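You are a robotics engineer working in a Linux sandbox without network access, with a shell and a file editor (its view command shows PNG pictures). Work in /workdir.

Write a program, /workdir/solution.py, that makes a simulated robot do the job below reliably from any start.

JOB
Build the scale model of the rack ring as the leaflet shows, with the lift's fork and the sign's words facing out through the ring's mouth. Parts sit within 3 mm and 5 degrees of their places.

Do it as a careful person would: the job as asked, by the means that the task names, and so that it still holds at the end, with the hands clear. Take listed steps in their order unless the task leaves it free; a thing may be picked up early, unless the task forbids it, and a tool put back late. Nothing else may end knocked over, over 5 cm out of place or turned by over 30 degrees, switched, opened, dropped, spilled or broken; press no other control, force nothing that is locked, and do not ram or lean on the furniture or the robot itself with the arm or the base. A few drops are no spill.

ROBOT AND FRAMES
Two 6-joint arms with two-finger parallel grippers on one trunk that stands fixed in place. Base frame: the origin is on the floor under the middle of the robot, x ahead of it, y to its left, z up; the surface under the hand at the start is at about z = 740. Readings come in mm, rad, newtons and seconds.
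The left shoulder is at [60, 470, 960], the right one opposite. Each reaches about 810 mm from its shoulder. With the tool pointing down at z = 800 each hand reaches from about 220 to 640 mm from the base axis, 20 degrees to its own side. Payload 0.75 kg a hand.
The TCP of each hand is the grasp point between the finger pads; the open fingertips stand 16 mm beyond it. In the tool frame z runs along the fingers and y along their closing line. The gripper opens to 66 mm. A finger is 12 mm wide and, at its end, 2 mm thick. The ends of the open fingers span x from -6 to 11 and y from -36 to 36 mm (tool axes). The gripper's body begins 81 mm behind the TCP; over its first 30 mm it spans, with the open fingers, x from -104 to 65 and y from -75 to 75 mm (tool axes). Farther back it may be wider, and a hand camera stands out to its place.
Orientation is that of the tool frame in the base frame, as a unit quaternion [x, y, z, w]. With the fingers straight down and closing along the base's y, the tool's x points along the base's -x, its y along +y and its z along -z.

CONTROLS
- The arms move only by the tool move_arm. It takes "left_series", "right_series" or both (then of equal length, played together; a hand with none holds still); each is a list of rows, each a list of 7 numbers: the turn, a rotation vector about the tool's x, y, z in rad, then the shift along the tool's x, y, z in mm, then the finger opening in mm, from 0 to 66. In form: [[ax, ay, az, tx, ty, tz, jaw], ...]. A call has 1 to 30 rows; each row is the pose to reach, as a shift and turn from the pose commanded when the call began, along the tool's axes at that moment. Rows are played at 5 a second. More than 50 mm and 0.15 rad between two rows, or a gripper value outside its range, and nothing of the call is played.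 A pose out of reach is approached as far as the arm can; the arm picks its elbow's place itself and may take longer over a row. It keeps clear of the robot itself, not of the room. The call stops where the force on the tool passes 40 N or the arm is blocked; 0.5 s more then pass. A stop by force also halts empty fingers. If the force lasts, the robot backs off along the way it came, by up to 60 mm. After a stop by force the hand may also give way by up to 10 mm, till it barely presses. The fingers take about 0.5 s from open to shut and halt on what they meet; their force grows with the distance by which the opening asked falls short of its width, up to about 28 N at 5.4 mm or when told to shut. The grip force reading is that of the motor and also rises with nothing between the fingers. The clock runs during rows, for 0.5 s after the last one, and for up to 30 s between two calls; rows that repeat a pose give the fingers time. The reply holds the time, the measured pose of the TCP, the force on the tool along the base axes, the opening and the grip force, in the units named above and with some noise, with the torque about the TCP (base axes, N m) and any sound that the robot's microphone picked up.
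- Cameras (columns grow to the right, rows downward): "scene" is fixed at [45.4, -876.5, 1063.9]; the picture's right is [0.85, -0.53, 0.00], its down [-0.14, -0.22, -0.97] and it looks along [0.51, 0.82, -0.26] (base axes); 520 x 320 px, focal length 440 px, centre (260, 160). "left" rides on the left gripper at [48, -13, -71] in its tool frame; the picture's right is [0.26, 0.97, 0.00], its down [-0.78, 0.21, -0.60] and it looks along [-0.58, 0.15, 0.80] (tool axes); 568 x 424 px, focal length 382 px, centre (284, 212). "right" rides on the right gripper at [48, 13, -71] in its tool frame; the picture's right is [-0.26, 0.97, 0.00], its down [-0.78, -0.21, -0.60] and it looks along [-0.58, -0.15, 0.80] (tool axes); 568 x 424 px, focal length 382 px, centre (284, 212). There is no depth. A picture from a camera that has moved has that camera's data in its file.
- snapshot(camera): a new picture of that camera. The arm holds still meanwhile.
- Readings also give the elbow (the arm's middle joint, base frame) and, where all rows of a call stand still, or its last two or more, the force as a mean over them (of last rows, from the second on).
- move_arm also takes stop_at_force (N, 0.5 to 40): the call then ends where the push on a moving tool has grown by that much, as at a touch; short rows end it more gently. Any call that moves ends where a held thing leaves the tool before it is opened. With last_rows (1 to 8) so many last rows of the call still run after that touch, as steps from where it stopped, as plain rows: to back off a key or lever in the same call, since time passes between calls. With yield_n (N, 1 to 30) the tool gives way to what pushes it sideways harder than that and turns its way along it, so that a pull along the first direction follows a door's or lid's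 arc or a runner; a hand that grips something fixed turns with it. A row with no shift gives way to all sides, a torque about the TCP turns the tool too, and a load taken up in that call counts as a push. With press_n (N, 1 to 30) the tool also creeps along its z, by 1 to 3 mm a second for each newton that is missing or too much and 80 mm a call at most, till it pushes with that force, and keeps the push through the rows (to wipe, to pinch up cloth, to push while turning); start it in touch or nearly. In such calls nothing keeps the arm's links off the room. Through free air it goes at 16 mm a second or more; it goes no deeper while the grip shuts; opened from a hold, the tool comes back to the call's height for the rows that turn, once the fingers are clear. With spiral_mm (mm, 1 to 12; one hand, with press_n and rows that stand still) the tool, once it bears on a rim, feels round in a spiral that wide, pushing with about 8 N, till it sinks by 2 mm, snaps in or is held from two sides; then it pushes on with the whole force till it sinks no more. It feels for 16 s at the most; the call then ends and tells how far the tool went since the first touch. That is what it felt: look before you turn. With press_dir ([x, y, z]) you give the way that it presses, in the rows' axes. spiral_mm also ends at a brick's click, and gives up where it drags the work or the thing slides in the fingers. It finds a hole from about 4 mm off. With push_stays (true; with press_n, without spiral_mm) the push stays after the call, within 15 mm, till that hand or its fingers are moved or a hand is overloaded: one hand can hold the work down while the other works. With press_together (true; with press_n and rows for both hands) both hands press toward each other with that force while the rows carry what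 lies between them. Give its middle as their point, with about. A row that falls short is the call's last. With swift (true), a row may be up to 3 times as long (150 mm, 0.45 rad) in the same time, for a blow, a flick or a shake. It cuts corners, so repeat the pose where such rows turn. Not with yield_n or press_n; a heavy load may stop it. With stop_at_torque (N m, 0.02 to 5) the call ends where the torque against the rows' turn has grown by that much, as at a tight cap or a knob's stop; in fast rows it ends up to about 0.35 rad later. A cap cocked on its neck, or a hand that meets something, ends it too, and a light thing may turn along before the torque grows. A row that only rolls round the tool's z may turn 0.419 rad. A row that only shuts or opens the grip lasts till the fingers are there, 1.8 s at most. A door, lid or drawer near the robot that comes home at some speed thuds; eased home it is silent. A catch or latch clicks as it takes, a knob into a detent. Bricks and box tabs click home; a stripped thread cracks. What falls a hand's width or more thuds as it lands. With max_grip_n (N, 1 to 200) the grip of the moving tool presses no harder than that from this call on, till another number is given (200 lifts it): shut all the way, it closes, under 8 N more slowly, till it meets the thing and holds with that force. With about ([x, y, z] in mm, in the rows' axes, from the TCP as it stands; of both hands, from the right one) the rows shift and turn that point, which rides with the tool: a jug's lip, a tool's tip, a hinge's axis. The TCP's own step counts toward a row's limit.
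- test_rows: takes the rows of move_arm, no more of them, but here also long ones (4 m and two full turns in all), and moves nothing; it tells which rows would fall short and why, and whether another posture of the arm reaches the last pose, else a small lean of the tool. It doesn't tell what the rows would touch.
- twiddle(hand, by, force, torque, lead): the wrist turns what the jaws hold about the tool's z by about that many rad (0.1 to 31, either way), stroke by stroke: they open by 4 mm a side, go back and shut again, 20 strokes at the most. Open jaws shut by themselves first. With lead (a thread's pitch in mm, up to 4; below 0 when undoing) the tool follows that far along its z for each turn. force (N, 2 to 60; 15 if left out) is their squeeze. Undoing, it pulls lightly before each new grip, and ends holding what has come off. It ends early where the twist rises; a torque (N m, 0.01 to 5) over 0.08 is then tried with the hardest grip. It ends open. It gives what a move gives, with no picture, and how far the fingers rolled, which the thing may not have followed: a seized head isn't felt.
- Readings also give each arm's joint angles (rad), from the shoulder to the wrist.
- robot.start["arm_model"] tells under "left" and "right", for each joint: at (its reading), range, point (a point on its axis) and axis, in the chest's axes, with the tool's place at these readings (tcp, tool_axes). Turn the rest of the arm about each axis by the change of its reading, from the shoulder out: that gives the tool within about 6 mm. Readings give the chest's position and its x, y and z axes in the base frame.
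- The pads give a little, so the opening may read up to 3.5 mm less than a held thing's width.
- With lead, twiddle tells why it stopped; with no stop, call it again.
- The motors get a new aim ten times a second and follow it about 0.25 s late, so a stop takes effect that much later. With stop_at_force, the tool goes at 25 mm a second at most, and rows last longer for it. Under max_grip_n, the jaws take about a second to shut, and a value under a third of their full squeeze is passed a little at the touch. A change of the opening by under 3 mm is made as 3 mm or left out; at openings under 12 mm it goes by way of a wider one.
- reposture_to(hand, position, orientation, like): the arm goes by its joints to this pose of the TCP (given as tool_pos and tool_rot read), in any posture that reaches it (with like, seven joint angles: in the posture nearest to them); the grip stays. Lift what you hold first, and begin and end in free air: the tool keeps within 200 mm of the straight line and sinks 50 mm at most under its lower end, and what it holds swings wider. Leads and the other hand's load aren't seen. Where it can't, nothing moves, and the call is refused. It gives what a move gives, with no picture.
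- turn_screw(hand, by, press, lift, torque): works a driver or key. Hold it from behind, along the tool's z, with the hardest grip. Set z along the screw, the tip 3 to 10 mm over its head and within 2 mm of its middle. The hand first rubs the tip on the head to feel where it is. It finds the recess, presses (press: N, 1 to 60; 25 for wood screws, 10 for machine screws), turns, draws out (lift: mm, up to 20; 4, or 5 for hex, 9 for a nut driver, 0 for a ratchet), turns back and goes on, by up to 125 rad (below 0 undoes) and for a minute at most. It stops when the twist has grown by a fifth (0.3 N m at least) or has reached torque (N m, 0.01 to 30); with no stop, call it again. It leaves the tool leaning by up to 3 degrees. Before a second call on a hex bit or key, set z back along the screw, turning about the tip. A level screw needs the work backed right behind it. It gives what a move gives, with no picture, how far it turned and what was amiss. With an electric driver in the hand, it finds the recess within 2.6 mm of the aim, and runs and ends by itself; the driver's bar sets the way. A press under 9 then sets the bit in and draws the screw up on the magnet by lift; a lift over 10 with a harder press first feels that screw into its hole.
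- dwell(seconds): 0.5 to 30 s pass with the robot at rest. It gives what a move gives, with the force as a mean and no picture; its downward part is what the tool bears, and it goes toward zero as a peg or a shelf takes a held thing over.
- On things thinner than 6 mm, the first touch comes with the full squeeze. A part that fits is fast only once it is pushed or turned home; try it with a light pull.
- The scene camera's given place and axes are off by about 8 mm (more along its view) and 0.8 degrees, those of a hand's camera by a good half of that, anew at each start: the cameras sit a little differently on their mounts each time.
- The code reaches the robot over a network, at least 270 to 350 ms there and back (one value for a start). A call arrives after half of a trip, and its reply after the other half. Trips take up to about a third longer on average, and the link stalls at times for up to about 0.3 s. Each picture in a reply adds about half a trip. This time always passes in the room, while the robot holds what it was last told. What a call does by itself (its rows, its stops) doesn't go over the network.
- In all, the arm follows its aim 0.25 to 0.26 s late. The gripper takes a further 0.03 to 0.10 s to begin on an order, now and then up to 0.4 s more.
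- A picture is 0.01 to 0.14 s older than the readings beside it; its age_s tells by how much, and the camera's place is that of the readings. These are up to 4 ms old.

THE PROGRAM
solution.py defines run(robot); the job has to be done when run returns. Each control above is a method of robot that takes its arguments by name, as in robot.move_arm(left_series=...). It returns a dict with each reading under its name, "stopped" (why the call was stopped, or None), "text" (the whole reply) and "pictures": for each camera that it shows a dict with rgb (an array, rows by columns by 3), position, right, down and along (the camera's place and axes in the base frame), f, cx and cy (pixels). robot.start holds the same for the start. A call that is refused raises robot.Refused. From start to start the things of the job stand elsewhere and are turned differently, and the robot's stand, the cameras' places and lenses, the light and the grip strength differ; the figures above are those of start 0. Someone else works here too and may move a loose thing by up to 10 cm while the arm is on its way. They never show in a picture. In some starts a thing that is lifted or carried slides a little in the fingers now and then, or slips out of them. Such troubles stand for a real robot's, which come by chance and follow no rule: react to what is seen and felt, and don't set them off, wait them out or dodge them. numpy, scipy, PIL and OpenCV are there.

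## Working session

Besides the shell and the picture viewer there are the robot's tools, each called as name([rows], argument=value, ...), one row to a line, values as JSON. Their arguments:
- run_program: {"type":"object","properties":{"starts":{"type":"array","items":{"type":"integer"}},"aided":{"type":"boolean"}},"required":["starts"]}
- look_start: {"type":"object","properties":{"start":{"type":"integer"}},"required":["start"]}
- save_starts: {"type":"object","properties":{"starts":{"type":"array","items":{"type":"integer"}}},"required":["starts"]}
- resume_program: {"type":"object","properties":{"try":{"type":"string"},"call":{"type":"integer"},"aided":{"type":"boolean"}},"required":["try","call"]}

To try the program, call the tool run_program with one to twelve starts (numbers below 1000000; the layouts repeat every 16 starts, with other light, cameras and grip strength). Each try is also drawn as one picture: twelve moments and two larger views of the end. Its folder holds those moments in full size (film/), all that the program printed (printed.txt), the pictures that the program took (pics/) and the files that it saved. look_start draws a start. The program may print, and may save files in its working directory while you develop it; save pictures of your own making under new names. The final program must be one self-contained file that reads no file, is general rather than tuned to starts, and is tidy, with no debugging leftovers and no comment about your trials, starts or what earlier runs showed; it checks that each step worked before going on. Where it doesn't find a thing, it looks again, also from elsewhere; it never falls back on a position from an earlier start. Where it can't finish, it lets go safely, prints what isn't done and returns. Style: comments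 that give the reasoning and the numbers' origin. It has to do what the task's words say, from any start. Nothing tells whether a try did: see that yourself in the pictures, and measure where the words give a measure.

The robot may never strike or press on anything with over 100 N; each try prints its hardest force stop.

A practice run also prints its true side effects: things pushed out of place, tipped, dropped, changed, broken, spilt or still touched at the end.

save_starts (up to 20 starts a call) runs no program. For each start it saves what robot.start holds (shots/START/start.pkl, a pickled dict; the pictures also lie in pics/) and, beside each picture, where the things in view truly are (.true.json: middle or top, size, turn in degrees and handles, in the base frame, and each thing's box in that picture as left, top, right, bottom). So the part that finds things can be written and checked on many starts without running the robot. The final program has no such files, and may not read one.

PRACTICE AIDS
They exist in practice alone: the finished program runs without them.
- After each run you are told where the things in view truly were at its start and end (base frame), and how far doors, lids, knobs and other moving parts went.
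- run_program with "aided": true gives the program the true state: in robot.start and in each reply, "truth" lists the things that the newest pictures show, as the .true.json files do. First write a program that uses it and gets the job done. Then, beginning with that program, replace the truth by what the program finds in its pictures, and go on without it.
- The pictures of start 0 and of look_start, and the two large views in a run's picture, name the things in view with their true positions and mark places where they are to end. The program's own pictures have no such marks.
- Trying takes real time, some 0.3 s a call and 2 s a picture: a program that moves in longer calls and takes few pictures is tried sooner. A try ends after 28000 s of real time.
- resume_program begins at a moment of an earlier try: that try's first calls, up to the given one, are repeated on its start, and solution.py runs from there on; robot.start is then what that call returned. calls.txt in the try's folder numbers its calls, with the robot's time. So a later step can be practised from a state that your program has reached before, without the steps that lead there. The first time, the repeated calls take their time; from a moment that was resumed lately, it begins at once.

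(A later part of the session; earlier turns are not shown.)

```bash
cd /workdir && cat src/f_find.py src/g_world.py src/h_arm.py src/i_bench.py
```

```text
class Chart:
    """The edges of several views, projected down onto level planes, for finding things that stand.

    A thing's level edges fall on one another at their own height only, so other edges fade."""

    def __init__(self, views, area, cell):
        self.origin, self.cell, self.shots = np.array(area[::2], float), cell, []
        self.size = np.array([fft.next_fast_len(int(n)) for n in (area[1::2] - self.origin) / cell])
        self.level, self.candidates = functools.cache(self.level), functools.cache(self.candidates)
        for view in views:
            picture, camera = view.picture, view.camera()
            v, u = np.nonzero((np.abs(picture.thin) > 0.15) & view.past_fingers())
            edges, uv = picture.thin[v, u], np.c_[u, v] - picture.c
            along = np.c_[-np.sin(np.angle(edges) / 2), np.cos(np.angle(edges) / 2)]
            rays = [np.c_[(uv + k * along) / picture.f, np.ones(len(uv))] @ camera[:3, :3].T for k in (0, 1)]
            steep = unit(rays[0])[:, 2] < -0.35
            self.shots.append((view, np.abs(edges[steep]), [r[steep, :2] / r[steep, 2:] for r in rays]))

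    def level(self, z):
        """The spectrum of the mean edges at this height."""
        total, cover, coarse = 0, 0.3, self.size // 5
        cells = self.origin + (np.indices(coarse).reshape(2, -1).T + 0.5) * self.cell * self.size / coarse
        for view, strength, slopes in self.shots:
            eye = view.camera()[:3, 3]
            a, b = ((eye[:2] + (z - eye[2]) * slope - self.origin) / self.cell for slope in slopes)
            inside = ((a > 0) & (a < self.size - 1)).all(1)
            total = total + soften(splat(a[inside], (b - a)[inside], strength[inside], self.size), 1.2)
            cover = cover + view.shows(at_height(cells, z), view.camera(), 20 * DEG)
        return fft.fft2(total / cv2.resize(np.float32(cover).reshape(coarse), self.size[::-1]))

    def candidates(self, shape, turns, floor, most):
        """The poses, standing at that height, in which a shape's chief level edges match best."""
        chief = (np.abs(shape.step[:, 2]) < 1e-6) & (shape.weight == 1)
        P, step = (shape.P[chief] - shape.centre * [1, 1, 0]), shape.step[chief]
        best, best_yaw = np.full(self.size, -1, np.float32), np.zeros(self.size)
        steps = int(0.8 * np.pi * norm(P[:, :2]).max() / self.cell / turns) + 2
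        for yaw in np.linspace(0, 2 * np.pi / turns, steps, endpoint=False):
            spectrum, R = 0, rot(Z * yaw)[:2, :2]
            for z in np.unique(P[:, 2].round()):
                at = P[:, 2].round() == z
                mask = splat(P[at, :2] @ R.T / self.cell, step[at, :2] @ R.T, 1.0, self.size)
                spectrum = spectrum + self.level(floor + z) * fft.fft2(mask).conj()
            score = fft.ifft2(spectrum).real
            best_yaw[score > best] = yaw
            best = np.maximum(best, score)
        peaks = np.argwhere(best == cv2.dilate(best, np.ones((7, 7))))
        peaks = peaks[np.argsort(-best[tuple(peaks.T)])[:most]]
        return [flat(*(self.origin + self.cell * at), floor, best_yaw[tuple(at)]) @ shift(shape.centre * [-1, -1, 0])
                for at in peaks]


def splat(points, steps, strength, size):
    """Short pieces of edge summed into cells (which wrap round), each by its length and twice its angle."""
    cells = np.zeros(size, np.complex64)
    values = strength * (steps[:, 0] + 1j * steps[:, 1]) ** 2 / np.maximum(norm(steps), 1e-9)
    np.add.at(cells, tuple((np.rint(points).astype(int) % size).T), values.astype(np.complex64))
    return cells


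# ======================================================================================
# The things on the table, their places in the model, and how they may be held
# ======================================================================================

SPARE = 12.0  # the jaws open so much wider than what they take
BACK_OFF = 55.0  # how far back along its fingers a hand begins and ends a grasp


class Thing:
    """Something on the table. turns is the number of yaws that look alike."""

    def __init__(self, name, shape, turns=1):
        self.name, self.shape, self.outline, self.turns = name, shape, shape, turns  # a search goes by the outline
        self.T = None  # where it is taken to be; None while that isn't known
        self.floor = TABLE  # the height of what it stands on
        self.seat = None  # its pose on the board, once it is built in
        dots = np.vstack([shape.corners, shape.P])
        self.dots = dots[np.unique(np.round(dots / 7), axis=0, return_index=True)[1]]

    def alike(self):
        return [turn(Z * 2 * np.pi * k / self.turns) for k in range(self.turns)]


class Part(Thing):
    """holds: (point, closing direction, width, drawback) in its own frame.

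    entry: offsets from its seat, through which it is brought in; at the last one it is lined up.
    tips: two points of the features that mate; sink: how far those slide together; play: how far off they may meet."""

    def __init__(self, name, shape, turns, holds, entry, tips, sink, play):
        super().__init__(name, shape, turns)
        self.entry, self.tips, self.sink, self.play = np.array(entry, float), np.array(tips, float), sink, play
        self.grasps, self.widths, self.drawbacks = map(np.array, zip(*grasps_of(shape, holds)))
        self.place = None  # the name of its place in the model


def grasps_of(shape, holds):
    """Tool poses in a part's frame, leaning about the closing line, in which the open hand is clear of it."""
    for (point, closing, width, drawback), sign, lean in itertools.product(holds, (1, -1), within(75, 7.5) * DEG):
        y = sign * np.asarray(closing)
        rise = 3.85 * (np.cos(lean) - 1) + 5.2 * abs(np.sin(lean))  # keeps the fingertips' lowest corner at its height
        grasp = pose(np.c_[np.cross(y, -Z), y, -Z] @ rot(Y * lean), point + Z * rise) @ shift(-PINCH)
        balls = hand_balls("left", width + SPARE)
        way_in = grasp @ shift(np.outer(np.linspace(0, -BACK_OFF, 6), Z))
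        if (shape.distance(carry(way_in, balls[:, :3])) - balls[:, 3]).min() > 2:
            yield grasp, width, drawback + (lean / (40 * DEG)) ** 2


def make_things():
    def rack(name, colour, pin_bay=None):
        holds = [(carry(bay_frame(a), [0, PIN_RADIUS - 4, RACK_HEIGHT - 8]), bay_frame(a)[:3, 1], BAY_OUT - BAY_IN + 8,
                  abs(a) / 20) for a in BAYS]
        holes = at_height(arc(PEG_RADIUS, 80, 100, 1) - [0, RACK_RADIUS], 0)
        # Neighbours stand 2 mm apart, so a section comes down outside the ring and is moved in over its pegs.
        section = Part(name, rack_shape(colour, pin_bay), 1, holds, [(0, 22, 40), (0, 22, 14), (0, 0, 12)], holes, 8, 1.5)
        section.outline = rack_shape("grey", None)
        return section

    def pair(x, y=0):
        return [(-x, y, 0), (x, y, 0)]

    things = [
        Thing("board", board_shape()),
        Thing("leaflet", leaflet_shape()),
        Thing("holder", holder_shape()),
        Part("pedestal", pedestal_shape(), 4, [((0, 0, 17), rot(Z * a * DEG) @ X, 30, 0) for a in range(0, 180, 15)],
             [(0, 0, 35), (0, 0, 11)], pair(6), 7, 1.0),
        Part("mast", mast_shape(), 4, [((0, 0, 70), axis, 12, 0) for axis in (X, Y)],
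             [(0, 0, 45), (0, 0, SOCKET_DEPTH + 4)], pair(6), SOCKET_DEPTH, 1.5),
        Part("fork", fork_shape(), 1, [((0, SLEEVE_AT, 10), X, 20, 0), ((0, SLEEVE_AT, 12), Y, 20, 0.5)],
             [(0, 0, 78), (0, 0, 54)], pair(6, SLEEVE_AT), 50, 1.5),
        Part("bin", bin_shape(), 2, [((0, 0, 11), X, 19, 0)], [(0, 0, 35), (0, 0, 9)], pair(8), 4.5, 1.5),
        rack("red-footed rack section", "red", 20),
        rack("green-footed rack section", "green", -20),
        *(rack(f"plain rack section {k}", "grey") for k in (1, 2, 3)),
        Part("tie beam", beam_shape(), 2, [((x, 0, 6), Y, 22, abs(x) / 50) for x in (0, -25, 25, -50, 50)],
             [(0, 0, 40), (0, 0, 16)], pair(67.55), 12, 0.9),
        Part("sign", sign_shape(), 1, [((x, 0, 21), Y, 3, abs(x) / 25) for x in (0, -25, 25)],
             [(0, 0, 35), (0, 0, SLOT_DEPTH + 4)], pair(40), SLOT_DEPTH, 0.45)]
    return {thing.name: thing for thing in things}


# The places in the leaflet's order, each with the places of what it rests on.
STEPS = {"pedestal": ["board"], "mast": ["pedestal"], "fork": ["mast"], "bin": ["fork"],
         "right": ["board"], "back": ["board"], "left": ["board"], "red": ["board"], "green": ["board"],
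         "tie beam": ["red", "green"], "sign": ["tie beam"]}


def seat_of(place):
    """The pose on the board that belongs to a place."""
    mast = DECK + 26 - SOCKET_DEPTH
    across = PIN_RADIUS * np.sin(-50 * DEG)  # the top pins stand 50 degrees round from the board's x
    if place in FIELDS:
        return flat(0, 0, DECK, (FIELDS[place] - 90) * DEG) @ shift(0, RACK_RADIUS, 0)
    return shift({"board": (0, 0, 0), "pedestal": (0, 0, DECK), "mast": (0, 0, mast),
                  "fork": (0, -SLEEVE_AT, mast + COLLAR_TOP),
                  "bin": (0, TRAY_AT - SLEEVE_AT, mast + COLLAR_TOP + TRAY_FLOOR),
                  "tie beam": (0, across, DECK + RACK_HEIGHT),
                  "sign": (0, across, DECK + RACK_HEIGHT + 9 - SLOT_DEPTH)}[place])


def stand_shape():
    """The robot's own slab and the columns under its shoulders."""
    s = Shape(1e3)
    s.prism(rect(-500, 172, -620, 620), 770, 835)
    for at in SHOULDER.values():
        s.prism(circle(75, 8) + at[:2], 835, 920)
    return s.done()


STAND = stand_shape()
FAR = 60.0  # gaps wider than this are all alike


def arm_balls(side, Q, jaw):
    """Centres and radii of the balls that stand for an arm and its hand, in each of the postures."""
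    _, points, T = links(side, Q)
    hand = hand_balls(side, jaw)
    shoulder, elbow, wrist = (points[:, k, None] for k in (1, 2, 3))
    u = np.linspace(0, 1, 7)[:-1, None]
    limbs = np.concatenate([elbow + u * (wrist - elbow), elbow + u[1:4] * (shoulder - elbow)], 1)
    return np.concatenate([carry(T, hand[:, :3]), limbs], 1), np.r_[hand[:, 3], [42] * 9], T


def gaps_to(shape, T, centres, radii):
    """Per posture, the least gap between its balls and a shape that stands at T."""
    local = carry(inv(T), centres)
    low, high = shape.corners.min(0), shape.corners.max(0)
    near = np.maximum(low - local, local - high).max(-1) - radii < FAR
    gaps = np.full(near.shape, FAR)
    if near.any():
        gaps[near] = shape.distance(local[near]) - np.broadcast_to(radii, near.shape)[near]
    return np.minimum(gaps.min(-1), FAR)


def clearance(side, Q, jaw, things, load=None, other=None, table=True):
    """Per posture, the least gap (mm) to the table, the stand, the things and the other arm's balls.

    load is a held thing's points in the tool's frame."""
    centres, radii, T = arm_balls(side, np.atleast_2d(Q), jaw)
    if load is not None:
        centres, radii = np.concatenate([centres, carry(T, load)], 1), np.r_[radii, np.zeros(len(load))]
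    gaps = np.full(len(centres), FAR)
    if table:
        gaps = np.minimum((centres[..., 2] - radii).min(1) - TABLE, gaps_to(STAND, np.eye(4), centres, radii + 10))
    for thing in things:
        gaps = np.minimum(gaps, gaps_to(thing.shape, thing.T, centres, radii))
    if other is not None:
        for size in np.unique(other[1]):
            apart = cKDTree(other[0][other[1] == size]).query(centres, distance_upper_bound=size + 42 + FAR)[0]
            gaps = np.minimum(gaps, (apart - radii).min(1) - size)
    return gaps


# ======================================================================================
# Driving a soft arm
# ======================================================================================

class Trouble(Exception):
    """A step that didn't work out."""


OPEN = 66.0
# Measured from readings against commands, per joint: the sag (rad per N m of weight), the lag that
# friction usually leaves (rad) and the most that it leaves in free air, and the stiffness (N m per rad).
SAG = np.array([0, 2.7, 2.7, 9, 9, 0]) / 1000
USUAL_LAG = np.array([5.5, 11.5, 7.5, 3, 3.5, 4.5]) / 1000
MOST_LAG = np.array([13, 21, 17, 14, 16, 24]) / 1000
STIFFNESS = np.array([200, 200, 200, 25, 25, 25.0])
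LEVER = 280.0  # mm that one rad of turn counts for, so that both row limits are met alike


def span(A, B):
    """How far apart tool poses are, in mm of shift or its worth in turn."""
    cosine = ((A[..., :3, :3] * B[..., :3, :3]).sum((-1, -2)) - 1) / 2
    return np.maximum(norm(A[..., :3, 3] - B[..., :3, 3]), LEVER * np.arccos(cosine.clip(-1, 1)))


def timed(side, Q, pace):
    """One posture per row along Q, at most pace mm apart, starting and ending gently."""
    T = forward(side, Q)
    steps = np.maximum(span(T[1:], T[:-1]), LEVER * np.abs(np.diff(Q, axis=0)).max(1) * 0.7) + 1e-6
    done = np.cumsum(steps) - steps / 2
    speed = np.minimum(pace, np.sqrt(2 * 14 * np.minimum(done, steps.sum() - done)))  # 14 mm per row squared
    clock = np.r_[0, np.cumsum(steps / speed)]
    ticks = np.linspace(0, clock[-1], int(np.ceil(clock[-1])) + 1)[1:]
    return np.stack([np.interp(ticks, clock, q) for q in Q.T], 1)


class Arm:
    """Postures are true ones: the readings, corrected by the joints' offsets and the tilt of the arm's foot."""

    def __init__(self, robot, side):
        self.robot, self.side = robot, side
        self.offset, self.tilt, self.bias = np.zeros(6), np.zeros(2), np.zeros(6)
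        self.load = self.hold = self.span = None  # the held Part, its pose in the tool's frame, and its width
        self.jaw, self.aim = OPEN, None  # as commanded
        self.note(robot.start)
        self.mount = self.given_mount = inv(self.tool()) @ Picture(robot.start["pictures"][side]).given

    def note(self, reply):
        self.read, self.width = joints_read(self.side, reply), reply[self.side + "_width"]
        if self.load:
            self.load.T = self.tool() @ self.hold

    def stance(self):
        return shift(SHOULDER[self.side]) @ turn([*self.tilt, 0]) @ shift(-SHOULDER[self.side])

    def tool(self, read=None):
        return self.stance() @ forward(self.side, (self.read if read is None else read) + self.offset)

    def posture(self):
        return inverse(self.side, self.tool())

    def reading_at(self, Q):
        return inverse(self.side, inv(self.stance()) @ forward(self.side, Q)) - self.offset

    def solve(self, T):
        Q = inverse(self.side, T)
        if np.min(slack(Q)) < -0.06:
            raise Trouble("the pose is out of reach")
        return Q

    def sag(self, q):
        return SAG * gravity(self.side, q) + self.bias

    def rest(self):
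        """Put the command where the arm is. Rows are relative to it, and no reading tells it."""
        self.aim = self.read - self.sag(self.read)
        T = forward(self.side, self.aim)
        self.note(self.robot.reposture_to(hand=self.side, position=T[:3, 3], like=np.insert(self.aim, 2, 0),
                                          orientation=Rotation.from_matrix(T[:3, :3]).as_quat()))

    def send(self, aims, jaws):
        """Play commanded postures as rows."""
        rows = [(self.aim, self.jaw)]
        for aim, jaw in zip(aims, np.broadcast_to(jaws, len(aims))):
            last = rows[-1][0]
            parts = 1 + int(span(forward(self.side, aim), forward(self.side, last)) / 41)
            rows += [(last + (aim - last) * (k + 1) / parts, float(jaw)) for k in range(parts)]
        for batch in (rows[k:k + 30] for k in range(1, len(rows), 30)):
            moves = inv(forward(self.side, self.aim)) @ forward(self.side, np.array([aim for aim, _ in batch]))
            series = [[*rotvec(M[:3, :3]), *M[:3, 3], jaw] for M, (_, jaw) in zip(moves, batch)]
            reply = self.robot.move_arm(**{self.side + "_series": np.array(series)})
            self.aim, self.jaw = batch[-1]
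            self.note(reply)
            if reply["stopped"] or "as far as the arm can" in reply["text"]:
                self.rest()
                raise Trouble(f"the {self.side} arm was stopped: {reply['stopped'] or 'out of reach'}")

    def play(self, Q, jaw=None, force=None, still=0):
        """Run through postures. Each joint's command leads it by its sag and by its friction's lag.

        A joint that sticks keeps its lead, so repeating a step pushes harder till it comes.
        force (N, base axes) is added at the TCP; still is the number of rows to rest at the end."""
        lag = np.clip(self.read - self.aim - self.sag(self.read), -MOST_LAG, MOST_LAG)
        lag[3:] = 0
        aims, anchor, way = [], self.read, np.zeros(6)
        for q in self.reading_at(np.atleast_2d(Q)):
            moves = np.abs(q - anchor) > 5e-4
            way, anchor = np.where(moves, np.sign(q - anchor), way), np.where(moves, q, anchor)
            lead = (0.7 + 0.3 * (np.abs(q - self.read) > 0.012)) * USUAL_LAG
            lag = np.where(moves, -way * np.maximum(-way * lag, lead), lag)
            aims.append(q - self.sag(q) - lag)
            if force is not None:
                aims[-1] = aims[-1] + jacobian(self.side, q)[3:].T @ force / 1000 / STIFFNESS
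        start = self.read
        self.send(aims + aims[-1:] * still, self.jaw if jaw is None else jaw)
        if force is None:  # long moves show how far the middle of the friction band is from the sag as reckoned
            off = self.read - self.aim - self.sag(self.read) + way * USUAL_LAG
            self.bias += 0.15 * off.clip(-0.01, 0.01) * (np.abs(self.read - start) > 0.03)

    def line(self, T, start=None):
        """Postures along the straight way to a tool pose."""
        start = self.tool() if start is None else start
        d = gap(T, start)
        return self.solve(np.array([nudged(start, d * u) for u in np.linspace(0, 1, 3 + int(span(T, start) / 4))]))

    def glide(self, T, pace, **options):
        self.play(timed(self.side, self.line(T), pace), **options)

    def slide(self, by):
        """Shift the command without turning it. Such steps land within about 0.5 mm, twice as well as others."""
        self.send([inverse(self.side, shift(by) @ forward(self.side, self.aim))], self.jaw)

    def grip(self, jaws):
        """Work the fingers through these openings, with every joint's command mid-band so that nothing springs."""
        jaws = np.r_[self.jaw, np.clip(jaws, 0, OPEN)]
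        self.send([self.read - self.sag(self.read)] * len(jaws), jaws)


# ======================================================================================
# Getting about the bench
# ======================================================================================

MARGIN = 24.0  # mm kept clear in quick moves: sag, trailing and cut corners take up to about 15
POINTING_DOWN = pose(np.diag([-1.0, 1, -1]))


class NoWay(Trouble):
    """No clear route was found, so nothing has moved."""


def keep_out(x0, x1, height):
    """A block across the whole table, for space that hasn't been looked at yet."""
    shape = Shape(1e3)
    shape.prism(rect(x0, x1, -900, 900), 0, height)
    block = Thing("unseen", shape.done())
    block.T = shift(0, 0, TABLE)
    return block


class Bench:
    def __init__(self, robot):
        self.robot, self.things = robot, make_things()
        self.board = self.things["board"]
        self.arms = [Arm(robot, side) for side in SHOULDER]
        self.rng = np.random.default_rng(0)
        # No part is over 120 mm high; the leaflet, 265 mm high, stands at the back.
        self.unseen = [keep_out(150, 1200, 135), keep_out(600, 1200, 280)]

    def other(self, arm):
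        return self.arms[arm is self.arms[0]]

    def holder_of(self, thing):
        return next((arm for arm in self.arms if arm.load is thing), None)

    def known(self):
        return [thing for thing in self.things.values() if thing.T is not None]

    def obstacles(self, *but):
        return [thing for thing in self.known() if thing not in but] + self.unseen

    def balls(self, arm, Q=None):
        """An arm as an obstacle, swollen because the robot keeps its own distance from itself."""
        centres, radii, _ = arm_balls(arm.side, np.atleast_2d(arm.posture() if Q is None else Q), arm.jaw)
        return centres.reshape(-1, 3), np.tile(np.ceil(radii / 15) * 15 + 15, len(centres))

    def gaps(self, arm, Q, jaw, balls):
        load = carry(arm.hold, arm.load.dots) if arm.load else None
        return clearance(arm.side, Q, jaw, self.obstacles(arm.load), load, balls)

    def leg(self, arm, a, b):
        """Postures from a to b, straight in the joints; the wrist keeps a load upright where it can."""
        length = max(span(*forward(arm.side, np.array([a, b]))), 450 * np.abs(a - b).max())
        Q = np.linspace(a, b, 3 + int(length / 14))
        if arm.load:
            T = forward(arm.side, Q)
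            up = (T @ arm.hold)[:, :3, 2]
            wanted = unit(np.linspace(up[0], up[-1], len(Q)))
            turns = unit(np.cross(up, wanted)) * np.arccos((up * wanted).sum(1).clip(-1, 1))[:, None]
            R = Rotation.from_rotvec(turns).as_matrix() @ T[:, :3, :3]
            level = inverse(arm.side, pose(R, wrist_of(T) + WRIST_TO_TCP * R[..., 2]))
            if slack(level).min() > -0.06 and np.abs(np.diff(level, axis=0)).max() < 0.2:
                return level
        return Q

    def route(self, arm, goal, jaw):
        """The shortest clear chain of legs, by way of raised postures where needed; None if there is none."""
        ends, balls = np.array([arm.posture(), goal]), self.balls(self.other(arm))
        poses, direct = forward(arm.side, ends), self.leg(arm, *ends)
        room = self.gaps(arm, ends, jaw, balls)
        bases = forward(arm.side, direct[np.linspace(0, len(direct) - 1, 4).astype(int)])
        vias = [shift(Z * up + back * unit((SHOULDER[arm.side] - T[:3, 3]) * [1, 1, 0])) @ T
                for T in bases for up, back in ((45, 0), (90, 0), (140, 20), (200, 50), (90, 90), (170, 140), (30, 70))]
        vias = inverse(arm.side, np.array(vias))
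        vias = np.vstack([vias[slack(vias) > 0], self.home(arm)])
        nodes = np.vstack([ends, vias[self.gaps(arm, vias, jaw, balls) > min(MARGIN, room.min() + 8)]])
        T = forward(arm.side, nodes)
        cost = np.maximum(span(T[:, None], T), LEVER * np.abs(nodes[:, None] - nodes).max(-1)) + 120  # a stop's worth
        legs = {}
        for _ in range(80):
            length, before = shortest_path(cost, indices=0, return_predecessors=True)
            if not np.isfinite(length[1]):
                break
            chain = [1]
            while chain[0]:
                chain.insert(0, before[chain[0]])
            for i, j in zip(chain, chain[1:]):
                if (i, j) not in legs:
                    legs[i, j] = Q = self.leg(arm, nodes[i], nodes[j])
                    # Near the ends, where it is slow, the way may be as narrow as they are.
                    need = (room - 2 + 0.2 * span(forward(arm.side, Q)[:, None], poses)).min(1)
                    if (self.gaps(arm, Q, jaw, balls) < np.minimum(need, MARGIN)).any():
                        cost[i, j] = np.inf
                        break
            else:
                return [legs[step] for step in zip(chain, chain[1:])]
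        return None

    def home(self, arm):
        """High over the arm's own side, out of the other's way."""
        return inverse(arm.side, shift(330, 0.85 * SHOULDER[arm.side][1], 1010) @ POINTING_DOWN)

    def travel(self, arm, goal, jaw=None, may_park=True):
        jaw = arm.jaw if jaw is None else jaw
        wide = max(jaw, arm.width)
        clear = clearance(arm.side, goal, wide, [], other=self.balls(self.other(arm)), table=False)[0] > 0.5 * MARGIN
        legs = self.route(arm, goal, wide) if clear else None
        if legs is None and may_park and not self.other(arm).load:
            self.park(self.other(arm))
            legs = self.route(arm, goal, wide)
        if legs is None:
            raise NoWay(f"no clear way for the {arm.side} arm")
        rows = [timed(arm.side, Q, 30 if arm.load else 37) for Q in legs]
        arm.play(np.vstack([np.vstack([Q, Q[-1]]) for Q in rows]), jaw)

    def park(self, arm):
        if np.abs(arm.posture() - self.home(arm)).max() > 0.1:
            self.travel(arm, self.home(arm), may_park=False)

    def viewpoints(self, arm, target, distance, steepness, balls=None, most=150):
        """Clear postures that aim the arm's camera at a point, from within these distances and angles."""
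        around, roll = self.rng.uniform(0, 2 * np.pi, (2, 4000))
        R = spin(2, around) @ spin(1, (90 + self.rng.uniform(*steepness, 4000)) * DEG) @ spin(2, roll)
        Q = inverse(arm.side, pose(R, target - self.rng.uniform(*distance, (4000, 1)) * R[..., 2]) @ inv(arm.mount))
        Q = Q[slack(Q) > 0.06][:4 * most]
        return Q[self.gaps(arm, Q, OPEN, balls) > MARGIN + 2][:most] if len(Q) else Q
```

```bash
cd /workdir && cat src/j_look.py src/k_plan.py; cat tools/layout.py tools/dev.py tools/mk.sh /tmp/t12.py
```

```text
# ======================================================================================
# Looking: what the pictures tell about the arms and the things
# ======================================================================================

# Spreads for Vars: three turns (degrees) and three shifts (mm).
UNCALIBRATED = (4, 4, 4, 15, 15, 15)  # a camera, by the task's figures
CALIBRATED = (0.2, 0.2, 0.2, 0.9, 0.9, 0.9)  # a tool, by the scatter that the calibration leaves
MOUNTED = (0.6, 0.6, 0.6, 6, 6, 8)  # a camera on its hand, by the task's figures
STANDING = (0.3, 0.3, 10, 5, 5, 0.9)  # a thing on a level top
SEATED = (1, 1, 2, 0.7, 0.7, 0.7)  # a part with play on its partner
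GRIPPED = (1.5, 6, 2, 3, 0.7, 3)  # tool axes: the fingers leave it free to slide and to swing about y
TABLE_AREA = (200, 850, -660, 660)  # all that the arms can reach


class View:
    """A hand camera's picture, with how both arms stood when it was taken."""

    def __init__(self, arms, arm, picture):
        self.arm, self.picture = arm, picture
        self.reads, self.widths = {a: a.read for a in arms}, {a: a.width for a in arms}

    def tool(self, arm):
        return arm.tool(self.reads[arm])

    def camera(self):
        return self.tool(self.arm) @ self.arm.mount

    def hand(self, arm, chain):
        """The shapes of a hand that can show in the picture, its tool being placed by this chain."""
        fingers = [(shape, chain + [Var(shift(Y * sign * self.widths[arm] / 2))]) for sign, shape in FINGERS.items()]
        return fingers if arm is self.arm else fingers + [(PALMS[arm.side], chain)]

    def past_fingers(self):
        """The pixels that the camera's own fingers leave free."""
        free = np.ones(self.picture.size[::-1], np.uint8)
        for shape, chain in self.hand(self.arm, [Var(inv(self.arm.mount))]):
            for solid in shape.solids[:2]:
                corners = self.picture.project(carry(product(chain), solid.corners))
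                cv2.fillConvexPoly(free, cv2.convexHull(corners.astype(np.int32)), 0)
        return cv2.erode(free, np.ones((7, 7))) > 0

    def shows(self, P, cameras, steepness, distance=1000):
        """Which points such a picture shows from each camera pose, seen at least so steeply from above."""
        rays, uv = P - cameras[..., None, :3, 3], self.picture.project(carry(inv(cameras), P))
        u, v = np.moveaxis(uv.clip(0, self.picture.size - 1).astype(int), -1, 0)
        near = norm(rays) < np.minimum(distance, -rays[..., 2] / np.sin(steepness))
        return self.picture.inside(uv) & self.past_fingers()[v, u] & near


class Scene:
    """The bench as chains of Vars; doubts gives the spreads of the things that a fit may move.

    The worker's present pose is taken as exact, so that things are found where that arm will meet them."""

    def __init__(self, bench, doubts, worker=None, tool_doubt=CALIBRATED):
        self.bench, self.doubts, self.worker, self.tool_doubt = bench, doubts, worker, tool_doubt
        self.tools, self.chains = {}, {}
        self.holders = {arm.load: arm for arm in bench.arms if arm.load}
        for thing in bench.known():
            doubt = doubts.get(thing)
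            if thing in self.holders:
                hold = self.holders[thing].hold
                pivot = pose(hold[:3, :3], PINCH)
                self.chains[thing] = [Var(pivot, doubt), Var(inv(pivot) @ hold)]
            elif thing.seat is not None:
                self.chains[thing] = self.chains[bench.board] + [Var(thing.seat, doubt)]
            else:
                self.chains[thing] = [Var(thing.T, doubt)]
                self.chains[thing][0].prior = flat(*thing.T[:2, 3], thing.floor, yaw_of(thing.T))

    def tool(self, view, arm):
        key = arm, view.reads[arm].tobytes()
        if key not in self.tools:
            exact = arm is self.worker and view.reads[arm] is arm.read
            self.tools[key] = Var(view.tool(arm), None if exact else self.tool_doubt)
        return self.tools[key]

    def chain(self, thing, view):
        return ([self.tool(view, self.holders[thing])] if thing in self.holders else []) + self.chains[thing]

    def sights(self, views, things):
        """A Sight of each of the things in each view that shows any of it."""
        sights = []
        for view in views:
            camera = [self.tool(view, view.arm), Var(view.arm.mount)]
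            hands = [(*part, 0.8) for arm in view.reads for part in view.hand(arm, [self.tool(view, arm)])]
            for thing in things:
                others = [(other.shape, self.chain(other, view), -0.3) for other in self.chains if other is not thing]
                sight = Sight(view.picture, camera, thing.shape, self.chain(thing, view), hands + others)
                sight.choose()
                sight.thing = thing
                sights += [sight] * bool(sight.weight.sum() > 2)
        return sights

    def move(self, thing, by):
        """Change a thing's pose, and what is expected of it, by a pose in its own frame."""
        var, *rest = self.chains[thing] if thing in self.holders else self.chains[thing][-1:]
        by = product(rest) @ by @ inv(product(rest))
        var.T, var.prior = var.T @ by, var.prior @ by

    def keep(self):
        """Take the fitted poses as the true ones."""
        for thing, chain in self.chains.items():
            if thing in self.holders:
                self.holders[thing].hold = product(chain)
                thing.T = self.holders[thing].tool() @ product(chain)
            else:
                thing.T = product(chain)
                if thing.seat is not None:
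                    thing.seat = chain[-1].T


class Lookout(Bench):
    def look(self, arm):
        return View(self.arms, arm, Picture(self.robot.snapshot(camera=arm.side)["pictures"][arm.side]))

    def look_from(self, arm, Q, cost=0):
        """A view from the cheapest of these postures, the way there counted in; in a list, which may be empty."""
        for q in Q[np.argsort(cost + np.abs(Q - arm.posture()).max(1))[:4]]:
            try:
                self.travel(arm, q, OPEN)
            except NoWay:
                continue
            return [self.look(arm)]
        return []

    def peek(self, arm, target, distance, steepness=(50, 90)):
        return self.look_from(arm, self.viewpoints(arm, np.asarray(target, float), distance, steepness))

    # ---- Calibration: the readings are off by a constant angle in each joint, and the board shows by how much

    def find_board(self):
        for (x, y), arm in itertools.product(((450, 0), (350, 150), (350, -150), (550, 200), (550, -200)), self.arms):
            for view in self.peek(arm, (x, y, TABLE), (380, 460)):
                chart = Chart([view], TABLE_AREA, 5.0)
                for T, quarter in itertools.product(chart.candidates(self.board.shape, 1, TABLE, 2), (0, 2, 1, 3)):
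                    self.board.T = T @ turn(Z * quarter * np.pi / 2)  # its square outline fits four ways
                    if self.take_bearing(view):
                        return
                self.board.T = None
        raise Trouble("the board wasn't found")

    def take_bearing(self, view):
        """Find the camera's pose over the board from the picture alone, and calibrate with it."""
        best = None
        camera = Var(view.camera(), UNCALIBRATED)
        fingers = [(*part, 1.5) for part in view.hand(view.arm, [camera, Var(inv(view.arm.mount))])]
        sight = Sight(view.picture, [camera], self.board.shape, [Var(self.board.T)], fingers)
        for camera.T in aim_search([sight], 0.16, 0.1, blur=4.0):
            covariance = fit([sight], (14, 8, 4, 2))
            due, share = support([sight])
            if due > 100 and share > 0.6 and colour_match([sight], 0) > 0.6 and (best is None or share > best[0]):
                best = share, inv(self.board.T) @ camera.T, covariance
        if best:
            self.bearings.append((view, *best[1:]))
            self.fit_arms()
        return best is not None

    def fit_mount(self, arm, views):
        """The camera's place on the hand, from the fingers' edges."""
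        camera = Var(arm.given_mount, MOUNTED)
        sights = [Sight(view.picture, [camera], shape, chain) for view in views for shape, chain in view.hand(arm, [])]
        moves = shift(grid(within(18, 1.2), within(15, 1.2), within(24, 2)))
        camera.T = inv(moves[scan(sights[:4], moves, 4.0).argmax()]) @ camera.T
        covariance = fit(sights, (10, 6, 3, 2))
        arm.mount, self.mounts[arm] = camera.T, (camera.T, whitener(covariance, 0.1, 0.15))

    def fit_arms(self):
        """Least squares for the board's place and, per arm, its offsets, its tilt and its camera's mount."""
        views, cameras, covariances = zip(*self.bearings)
        weights = np.array([whitener(covariance, 0.03, 0.2) for covariance in covariances])
        reads, cameras = np.array([view.reads[view.arm] for view in views]), np.array(cameras)

        def residuals(x):
            self.board.T, parts = flat(*x[:2], TABLE, x[2]), []
            for arm, values in zip(self.arms, x[3:].reshape(2, -1)):
                mount, weight = self.mounts[arm]
                arm.offset, arm.tilt, arm.mount = values[:6], values[6:8], nudged(mount, values[8:])
                own = np.array([view.arm is arm for view in views])
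                if own.any():
                    misses = gap(self.board.T @ cameras[own], arm.tool(reads[own]) @ arm.mount)
                    parts.append((weights[own] @ misses[..., None]).ravel())
                parts += [values[:8] / DEG / [1, 0.7, 0.7, 3, 2, 3, 0.4, 0.4], weight @ values[8:]]
            return np.concatenate(parts)

        x = np.r_[self.board.T[:2, 3], yaw_of(self.board.T), *(np.r_[a.offset, a.tilt, np.zeros(6)] for a in self.arms)]
        for loss in ("linear", "soft_l1"):
            x = least_squares(residuals, x, x_scale="jac", loss=loss, f_scale=2, max_nfev=30).x
        residuals(x)

    def calibrate(self):
        """Seven bearings per arm, from postures as unlike as possible, bring the tools to within about 1 mm."""
        self.bearings, self.mounts = [], {}
        for arm in self.arms:
            self.fit_mount(arm, [View(self.arms, arm, Picture(self.robot.start["pictures"][arm.side]))])
            arm.rest()
        self.park(self.arms[1])
        self.find_board()
        for arm in self.arms:
            self.park(self.other(arm))
            tried = [arm.posture()]
            for _ in range(14):
                Q = self.viewpoints(arm, self.board.T[:3, 3], (240, 360), (35, 90))
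                novelty = norm((Q[:, None] - tried) * [2, 2, 2, 1, 1.5, 0.5]).min(1)
                for view in self.look_from(arm, Q, -4 * novelty):
                    tried.append(arm.posture())
                    self.take_bearing(view)
                views = [view for view, *_ in self.bearings if view.arm is arm]
                if len(views) == 7:
                    break
            if len(views) < 4:
                raise Trouble(f"the {arm.side} arm couldn't be calibrated")
            self.fit_mount(arm, views)
            self.fit_arms()
        return [view for view, *_ in self.bearings]

    # ---- Finding things

    def rate(self, thing, T, views, reaches=(5, 3, 2)):
        """Fit a standing thing from a guess. Returns how well the pictures bear it out (0 to 1), and its pose."""
        thing.T = T
        scene = Scene(self, {thing: STANDING})
        sights = sorted(scene.sights(views, [thing]), key=lambda s: -s.weight.sum())[:6]
        thing.T = None
        if not sights:
            return 0.0, T
        fit(sights, reaches)
        due, share = support(sights)
        return share * due / (due + 5) * min(1.0, 0.1 + 1.5 * colour_match(sights)), product(scene.chains[thing])

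    def search(self, things, views, area=TABLE_AREA):
        """Look for these things, standing anywhere in the area; those that aren't found are left without a pose."""
        chart = Chart(views, area, 1.5)
        for thing in things:
            thing.T = None
        for thing in things:
            rated = [(0.0, None)]
            for T in chart.candidates(thing.outline, thing.turns, thing.floor, 14):
                middle = carry(T, thing.shape.centre)
                if all(other.shape.distance(carry(inv(other.T), middle)) > 6 for other in self.known()):
                    rated.append(self.rate(thing, T, views))
                if rated[-1][0] > 0.62:
                    break
            score, T = max(rated, key=lambda result: result[0])
            thing.T = T if score > 0.58 else None

    def find_leaflet(self):
        """It only has to be kept clear of. Its outline is searched for behind the board, facing the robot."""
        leaflet, middle, views = self.things["leaflet"], flat(800, 0, TABLE, -90 * DEG), []
        moves = changes(grid([0], [0], within(30, 2), within(300, 15), within(160, 6), [0]))
        behind = carry(inv(middle @ moves) @ self.board.T, self.board.shape.corners[:4])[..., 1].max(1) < -105
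        moves = moves[behind]
        for arm in self.arms[::-1] * 3:
            views += self.peek(arm, (760, self.board.T[1, 3] + 0.15 * SHOULDER[arm.side][1], 800), (360, 480), (25, 55))
            sights = [Sight(view.picture, [Var(view.camera())], leaflet.shape, [Var(middle)]) for view in views]
            score, leaflet.T = max((self.rate(leaflet, middle @ moves[k], views, (10, 6, 3))
                                    for k in np.argsort(-scan(sights, moves, 4.0, -300))[:12]), key=lambda result: result[0])
            if score > 0.65 and len(views) > 1:
                break

    def find_in_holder(self, views):
        """The mast and the sign stand in their holder; the stripe tells which of the sign's faces has the words."""
        base = self.things["holder"].T @ shift(0, 0, HOLDER_PLATE)
        sign = base @ shift(0, HOLDER_SIGN_AT, 0)
        for name, guesses in (("mast", [base]), ("sign", [sign, sign @ turn(Z * np.pi)])):
            thing = self.things[name]
            if thing.T is None:
                thing.floor = TABLE + HOLDER_PLATE
                score, T = max((self.rate(thing, T, views) for T in guesses), key=lambda result: result[0])
                thing.T = T if score > 0.4 else None

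    def survey(self):
        views = self.calibrate()
        self.find_leaflet()
        held = [self.things["mast"], self.things["sign"]]
        for count in (5, 3, 3, 3):
            self.sweep(views, TABLE_AREA, count)
            self.search([thing for thing in self.things.values() if thing.T is None and thing not in held], views)
            if self.things["holder"].T is not None:
                self.find_in_holder(views)
            if len(self.known()) == len(self.things):
                break
        else:
            raise Trouble("not found: " + ", ".join(name for name, thing in self.things.items() if thing.T is None))
        self.unseen, self.bearings = [], []
        # The table's edges aren't known, but it is there between the things that stand on it.
        self.table_top = ConvexHull(np.vstack([carry(thing.T, thing.dots)[:, :2] for thing in self.known()])).equations

    def sweep(self, views, area, count):
        """Add so many views per arm, each aimed to cover the most of what has been seen the least."""
        cells = grid(np.arange(*area[:2], 30), np.arange(*area[2:], 30), [TABLE + 20])
        for arm in self.arms[::-1]:
            self.park(self.other(arm))
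            own = View(self.arms, arm, Picture(self.robot.start["pictures"][arm.side]))
            own.widths[arm] = OPEN
            for _ in range(count):
                seen = sum(view.shows(cells, view.camera(), 35 * DEG, 500) * (1 if view.arm is arm else 0.7) for view in views)
                worth = 0.35 ** seen * (norm(cells[:, :2] - SHOULDER[arm.side][:2]) < 760)
                Q = self.viewpoints(arm, self.rng.choice(cells, 4000), (290, 400), (45, 90), most=300)
                gain = own.shows(cells, forward(arm.side, Q) @ arm.mount, 35 * DEG, 500) @ worth
                views += self.look_from(arm, Q, -8 * gain / (gain.max(initial=0) + 1e-9))


def whitener(covariance, degrees, mm):
    """The matrix that turns a pose's error into standard deviations, with a floor under the covariance."""
    return np.linalg.cholesky(np.linalg.inv(covariance + np.diag(np.repeat([degrees * DEG, mm], 3) ** 2))).T


# ======================================================================================
# Choosing an arm and a grasp, and a spot to change them where no grasp serves from start to finish
# ======================================================================================

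LIFT = 45.0
DETOUR = 5.0  # setting a part down and taking it anew costs as much as so much awkwardness


def way_down(part, T, seated):
    """The poses that a part passes through on its way down to T, or up from it."""
    offsets = np.vstack([part.entry if seated else Z * LIFT, np.zeros(3)])
    return T[..., None, :, :] @ shift(offsets)


def hand_postures(arm, way, grasps):
    """Postures by stage and grasp: along a part's way down, and with the empty hand backing off from it."""
    tools = way[..., None, :, :] @ grasps
    backed = tools[..., -1:, :, :, :] @ shift(np.outer([0.3, 0.6, 1], -BACK_OFF * Z))[:, None]
    return inverse(arm.side, np.concatenate([tools, backed], -4))


def stretch(Q):
    """Per grasp, the awkwardness of coming near the joints' limits."""
    free = slack(Q).min(-2)
    return np.where(free > 0.01, ((0.25 - free).clip(0) / 0.2) ** 2, np.inf)


class Planner(Lookout):
    def awkwardness(self, part, T, seated, grasps, widths, wanted=None):
        """Per arm and grasp, the cost of holding a part at T; infinite where it can't be done."""
        on_board = seated or T[2, 3] > TABLE + DECK - 3
        near = [thing for thing in self.obstacles(part) if not (on_board and thing is self.board)]
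        costs = []
        for k, arm in enumerate(self.arms):
            Q = hand_postures(arm, way_down(part, T, seated), grasps)
            cost = stretch(Q) + (0 if wanted is None else np.where(np.isfinite(wanted[k]), 0, np.inf))
            for width in np.unique(widths):
                some = np.flatnonzero(np.isfinite(cost) & (widths == width))
                if len(some):
                    postures = Q[:, some].reshape(-1, 6)
                    room, low = (clearance(arm.side, postures, width + SPARE, things, table=table).reshape(len(Q), -1).min(0)
                                 for things, table in ((near, False), ([self.board], True)))
                    cost[some] += np.where((room > 2.5) & (low > 0.8), ((12 - room).clip(0) / 6) ** 2, np.inf)
            costs.append(cost)
        return np.array(costs)

    def spots(self, part):
        """Free places to stand a part on: the table, or the board between its pegs."""
        if part.name in ("mast", "sign"):  # too slender to stand alone
            return np.zeros((0, 4, 4))
        rows = grid(np.arange(*TABLE_AREA[:2], 20), np.arange(*TABLE_AREA[2:], 20), np.arange(0, 360 / part.turns, 15) * DEG)
        rows = rows[self.rng.random(len(rows)) < np.where(norm(rows[:, :2] - self.board.T[:2, 3]) < 150, 1, 0.12)]
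        T = pose(spin(2, rows[:, 2]), at_height(rows[:, :2], TABLE))
        foot = part.dots[part.dots[:, 2] < 5][::2]
        on_board = np.abs(carry(inv(self.board.T) @ T, 0.6 * foot)[..., :2]).max((1, 2)) < 135
        on_table = (carry(T, foot)[..., :2] @ self.table_top[:, :2].T + self.table_top[:, 2]).max((1, 2)) < 0
        on_table &= gaps_to(self.board.shape, self.board.T, carry(T, foot), 0) > 15
        studs = carry(self.board.T, at_height(np.vstack([PEGS, square(8)]), 1.5))
        on_board &= part.shape.distance(carry(inv(T), studs)).min(1) > 9
        T[on_board, 2, 3] += DECK
        T = T[on_board | on_table]
        for thing in self.obstacles(part, self.board):
            T = T[gaps_to(thing.shape, thing.T, carry(T, part.dots[::2]), 0) > 12]
        return T

    def plan(self, part):
        """The next move toward the part's place: its cost, the arm, the grasp and its width, and where it leads.

        That is a spot or, in the part's own frame, the one of its alike turns that is to lie on its seat."""
        grasps, widths, drawbacks = part.grasps, part.widths, part.drawbacks
        holder = self.holder_of(part)
        if holder:
            grasps, widths, drawbacks = np.r_[[inv(holder.hold)], grasps], np.r_[holder.span, widths], np.r_[0, drawbacks]
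            first = np.full((2, len(grasps)), np.inf)
            first[self.arms.index(holder), 0] = 0
        else:
            first = drawbacks + self.awkwardness(part, part.T, part.seat is not None, grasps, widths)
        seat, turns = self.board.T @ seat_of(part.place), part.alike()
        ends = np.array([self.awkwardness(part, seat @ inv(alike), True, grasps, widths) for alike in turns])
        way, k, g = np.unravel_index((first + ends).argmin(), ends.shape)
        best = Move((first + ends).min(), self.arms[k], grasps[g], widths[g], None, turns[way])
        if best.cost > DETOUR + 1:
            last = drawbacks + ends.min(0)
            last[:, :bool(holder)] = np.inf
            best = min([best, *self.detours(part, grasps, widths, first, last)], key=lambda move: move.cost)
        return best

    def detours(self, part, grasps, widths, first, last):
        """Moves to the spots where one of the first grasps can hand over to one of the last."""
        spots = self.spots(part)
        hope = np.zeros(len(spots))
        for costs in (first, last):
            cheapest = np.full(len(spots), np.inf)
            for arm, cost in zip(self.arms, costs):
                some = np.argsort(cost)[:min(24, np.isfinite(cost).sum())]
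                for g in some:
                    Q = hand_postures(arm, way_down(part, spots, False), grasps[g:g + 1])
                    cheapest = np.minimum(cheapest, cost[g] + stretch(Q)[:, 0])
            spots, hope = spots[np.isfinite(cheapest)], (hope + cheapest)[np.isfinite(cheapest)]
        best = np.inf
        for s in np.argsort(hope + self.rng.uniform(0, 1, len(hope)))[:150]:
            if hope[s] < best - 0.5:
                here = self.awkwardness(part, spots[s], False, grasps, widths, np.minimum(first, last))
                k, g = np.unravel_index((first + here).argmin(), first.shape)
                cost = (first + here).min() + (last + here).min()
                best = min(best, cost)
                yield Move(cost + DETOUR, self.arms[k], grasps[g], widths[g], spots[s], None)


Move = collections.namedtuple("Move", "cost arm grasp width spot alike")


import json
NAMES={'model board':'board','leaflet':'leaflet','model pedestal':'pedestal','model lift mast':'mast','model lift fork':'fork','model bin':'bin','red footed rack section':'red-footed rack section','green footed rack section':'green-footed rack section','model tie beam':'tie beam','model sign':'sign'}
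def truth_of(s):
    th={}
    for f in glob.glob(f'/workdir/shots/{s}/pics/*.true.json'):
        for t in json.load(open(f))['things']: th[(t['name'],tuple(t['centre']))]=t
    return list(th.values())
def layout(s,W=None):
    W=W or make_things(); k=0
    for t in sorted(truth_of(s),key=lambda t:t['centre']):
        if t['name']=='rack section': k+=1; W[f'plain rack section {k}'].T=true_pose(t)
        else: W[NAMES[t['name']]].T=true_pose(t)
    W['holder'].T=W['mast'].T@shift(0,0,-4)
    if W['leaflet'].T is None: b=W['board'].T; W['leaflet'].T=flat(b[0,3]+275,b[1,3],TABLE,-90*DEG)
    return W
LEAF={1:(840,-40,-90),2:(880,55,-93),4:(738,-148,-93),7:(864,92,-96),8:(814,-72,-87),10:(860,-50,-90),13:(768,90,-94)}
import glob,pickle,sys,os
_ns=globals()
for _f in sorted(glob.glob('/workdir/src/*.py')):
    exec(compile(open(_f).read(),_f,'exec'),_ns)
np.set_printoptions(precision=2,suppress=True,linewidth=200)
def load(f): return pickle.load(open(f,'rb'))
def draw(sights,scale=2,img=None,crop=None):
    p=sights[0].picture
    im=cv2.resize(p.rgb,None,fx=scale,fy=scale,interpolation=cv2.INTER_CUBIC) if img is None else img
    for s in sights:
        s.measure(3)
        if not len(s.keep): continue
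        miss,sure=s.errors(0.9)
        for uv,k,w in zip(s.uv,sure,s.weight):
            c=(0,255,0) if k>0.5 else (255,0,0)
            cv2.circle(im,tuple((((uv+0.5)*scale-0.5)*16).astype(int)),16 if scale>1.5 else 8,c,-1,cv2.LINE_AA,4)
    if crop:
        uv=np.vstack([s.uv for s in sights[:1]]); c=(uv.min(0)+uv.max(0))/2*scale if len(uv) else np.array([284,212])*scale
        im=cv2.getRectSubPix(im,(crop,crop),tuple(c))
    return im
def sheet(ims,cols,name='view/a.png'):
    ims=list(ims)
    while len(ims)%cols: ims.append(ims[0]*0)
    cv2.imwrite('/workdir/'+name,np.vstack([np.hstack(ims[i:i+cols]) for i in range(0,len(ims),cols)])[...,::-1])
def true_pose(t): return flat(t['centre'][0],t['centre'][1],t['foot_top_z'][0],t['yaw']*DEG)
#!/bin/bash
# builds solution.py from the sources, plus any extra files given
cd /workdir; cat src/*.py "$@" > solution.py; python -c "import ast;ast.parse(open('/workdir/solution.py').read())"
exec(open('/workdir/tools/dev.py').read()); exec(open('/workdir/tools/layout.py').read())
import time
class R: pass
for s in map(int,sys.argv[1:]):
    r=R(); r.start=load(f'/workdir/shots/{s}/start.pkl'); b=Planner(r); layout(s,b.things); b.unseen=[]
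    if s in LEAF: b.things['leaflet'].T=flat(*LEAF[s][:2],TABLE,LEAF[s][2]*DEG)
    b.table_top=ConvexHull(np.vstack([carry(t.T,t.dots)[:,:2] for t in b.known()])).equations
    out=[]; t0=time.time()
    for place in STEPS:
        c=[t for t in b.things.values() if t.seat is None and (t.name.startswith(place) or (place in('left','back','right') and t.name.startswith('plain')))]
        for t in c: t.place=place
        ms=[(b.plan(t),t) for t in c]; m,t=min(ms,key=lambda x:x[0].cost); txt=f'{place[:4]} {m.cost:.1f}'
        for k in range(3):
            txt+=' '+m.arm.side[0].upper()+str(int(np.degrees(np.arccos(-m.grasp[2,2]))))
            if m.spot is None: break
            txt+='b' if m.spot[2,3]>745 else 't'; t.T=m.spot; m=b.plan(t)
        t.seat=seat_of(place); t.T=b.board.T@t.seat; out.append(txt)
    print(s,round(time.time()-t0),'s |',' | '.join(out),flush=True)
```

```bash
cd /workdir && ls view runs start0/pics shots/0 shots/0/pics && cat shots/0/pics/*scene*.true.json | head -c 5000
```

```text
runs:
002_start1
003_start0
004_start9
005_start6
006_start6
007_start6
008_start6
009_start6
010_start6
011_start6
012_start6
013_start0
013_start2
013_start3
013_start5
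014_start0
014_start5
014_start7
014_start9
015_start1
015_start10
015_start13
015_start15
015_start2
015_start4
015_start5
015_start8

shots/0:
pics
start.pkl

shots/0/pics:
000_left.json
000_left.png
000_left.true.json
000_right.json
000_right.png
000_right.true.json
000_scene.json
000_scene.png
000_scene.true.json

start0/pics:
000_left.json
000_left.png
000_right.json
000_right.png
000_scene.json
000_scene.png

view:
a.png
b.png
c.png
d.png
e.png
sc0.png
sc1.png
{"time_s": 0.0, "things": [{"name": "model board", "centre": [454.0, -16.0, 750.0], "size": [280.0, 280.0, 20.0], "yaw": -177.0, "tilt": 0, "foot_top_z": [740.0, 760.0], "box": [135, 159, 304, 220]}, {"name": "red footed rack section", "centre": [361.0, 467.0, 800.0], "size": [125.0, 54.0, 120.0], "yaw": -127.0, "tilt": 0, "foot_top_z": [740.0, 860.0], "box": [104, 108, 131, 154]}, {"name": "rack section", "centre": [359.0, 260.0, 794.0], "size": [125.0, 54.0, 108.0], "yaw": -23.0, "tilt": 0, "foot_top_z": [740.0, 848.0], "box": [114, 123, 163, 168]}, {"name": "rack section", "centre": [545.0, 402.0, 794.0], "size": [125.0, 54.0, 108.0], "yaw": -11.0, "tilt": 0, "foot_top_z": [740.0, 848.0], "box": [163, 110, 200, 148]}, {"name": "rack section", "centre": [508.0, 233.0, 794.0], "size": [125.0, 54.0, 108.0], "yaw": -138.0, "tilt": 0, "foot_top_z": [740.0, 848.0], "box": [179, 117, 207, 165]}, {"name": "green footed rack section", "centre": [610.0, -384.0, 800.0], "size": [125.0, 54.0, 120.0], "yaw": 82.0, "tilt": 0, "foot_top_z": [740.0, 860.0], "box": [363, 157, 423, 244]}, {"name": "model pedestal", "centre": [506.0, -443.0, 753.0], "size": [42.0, 42.0, 26.0], "yaw": 34.0, "tilt": 0, "foot_top_z": [740.0, 766.0], "box": [358, 237, 387, 264]}, {"name": "model lift mast", "centre": [507.0, -230.0, 788.0], "size":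 [18.0, 18.0, 88.0], "yaw": -90.0, "tilt": 0, "foot_top_z": [744.0, 832.0], "box": [285, 165, 298, 205]}, {"name": "model lift fork", "centre": [655.0, -236.0, 749.0], "size": [26.0, 64.0, 18.0], "yaw": -9.0, "tilt": 0, "foot_top_z": [740.0, 758.0], "box": [338, 185, 365, 204]}, {"name": "model bin", "centre": [373.0, -389.0, 748.0], "size": [20.0, 30.0, 16.0], "yaw": 45.0, "tilt": 0, "foot_top_z": [740.0, 756.0], "box": [269, 251, 291, 269]}, {"name": "model tie beam", "centre": [353.0, -275.0, 744.0], "size": [151.0, 22.0, 9.0], "yaw": -161.0, "tilt": 0, "foot_top_z": [740.0, 749.0], "box": [193, 219, 265, 259]}, {"name": "model sign", "centre": [569.0, -230.0, 760.0], "size": [80.0, 3.0, 32.0], "yaw": -90.0, "tilt": 0, "foot_top_z": [744.0, 776.0], "box": [304, 183, 331, 210]}, {"name": "leaflet", "centre": [732.0, 82.0, 873.0], "size": [420.0, 193.0, 265.0], "yaw": -89.0, "tilt": 0, "foot_top_z": [740.0, 1005.0], "box": [225, 58, 372, 185]}]}
```

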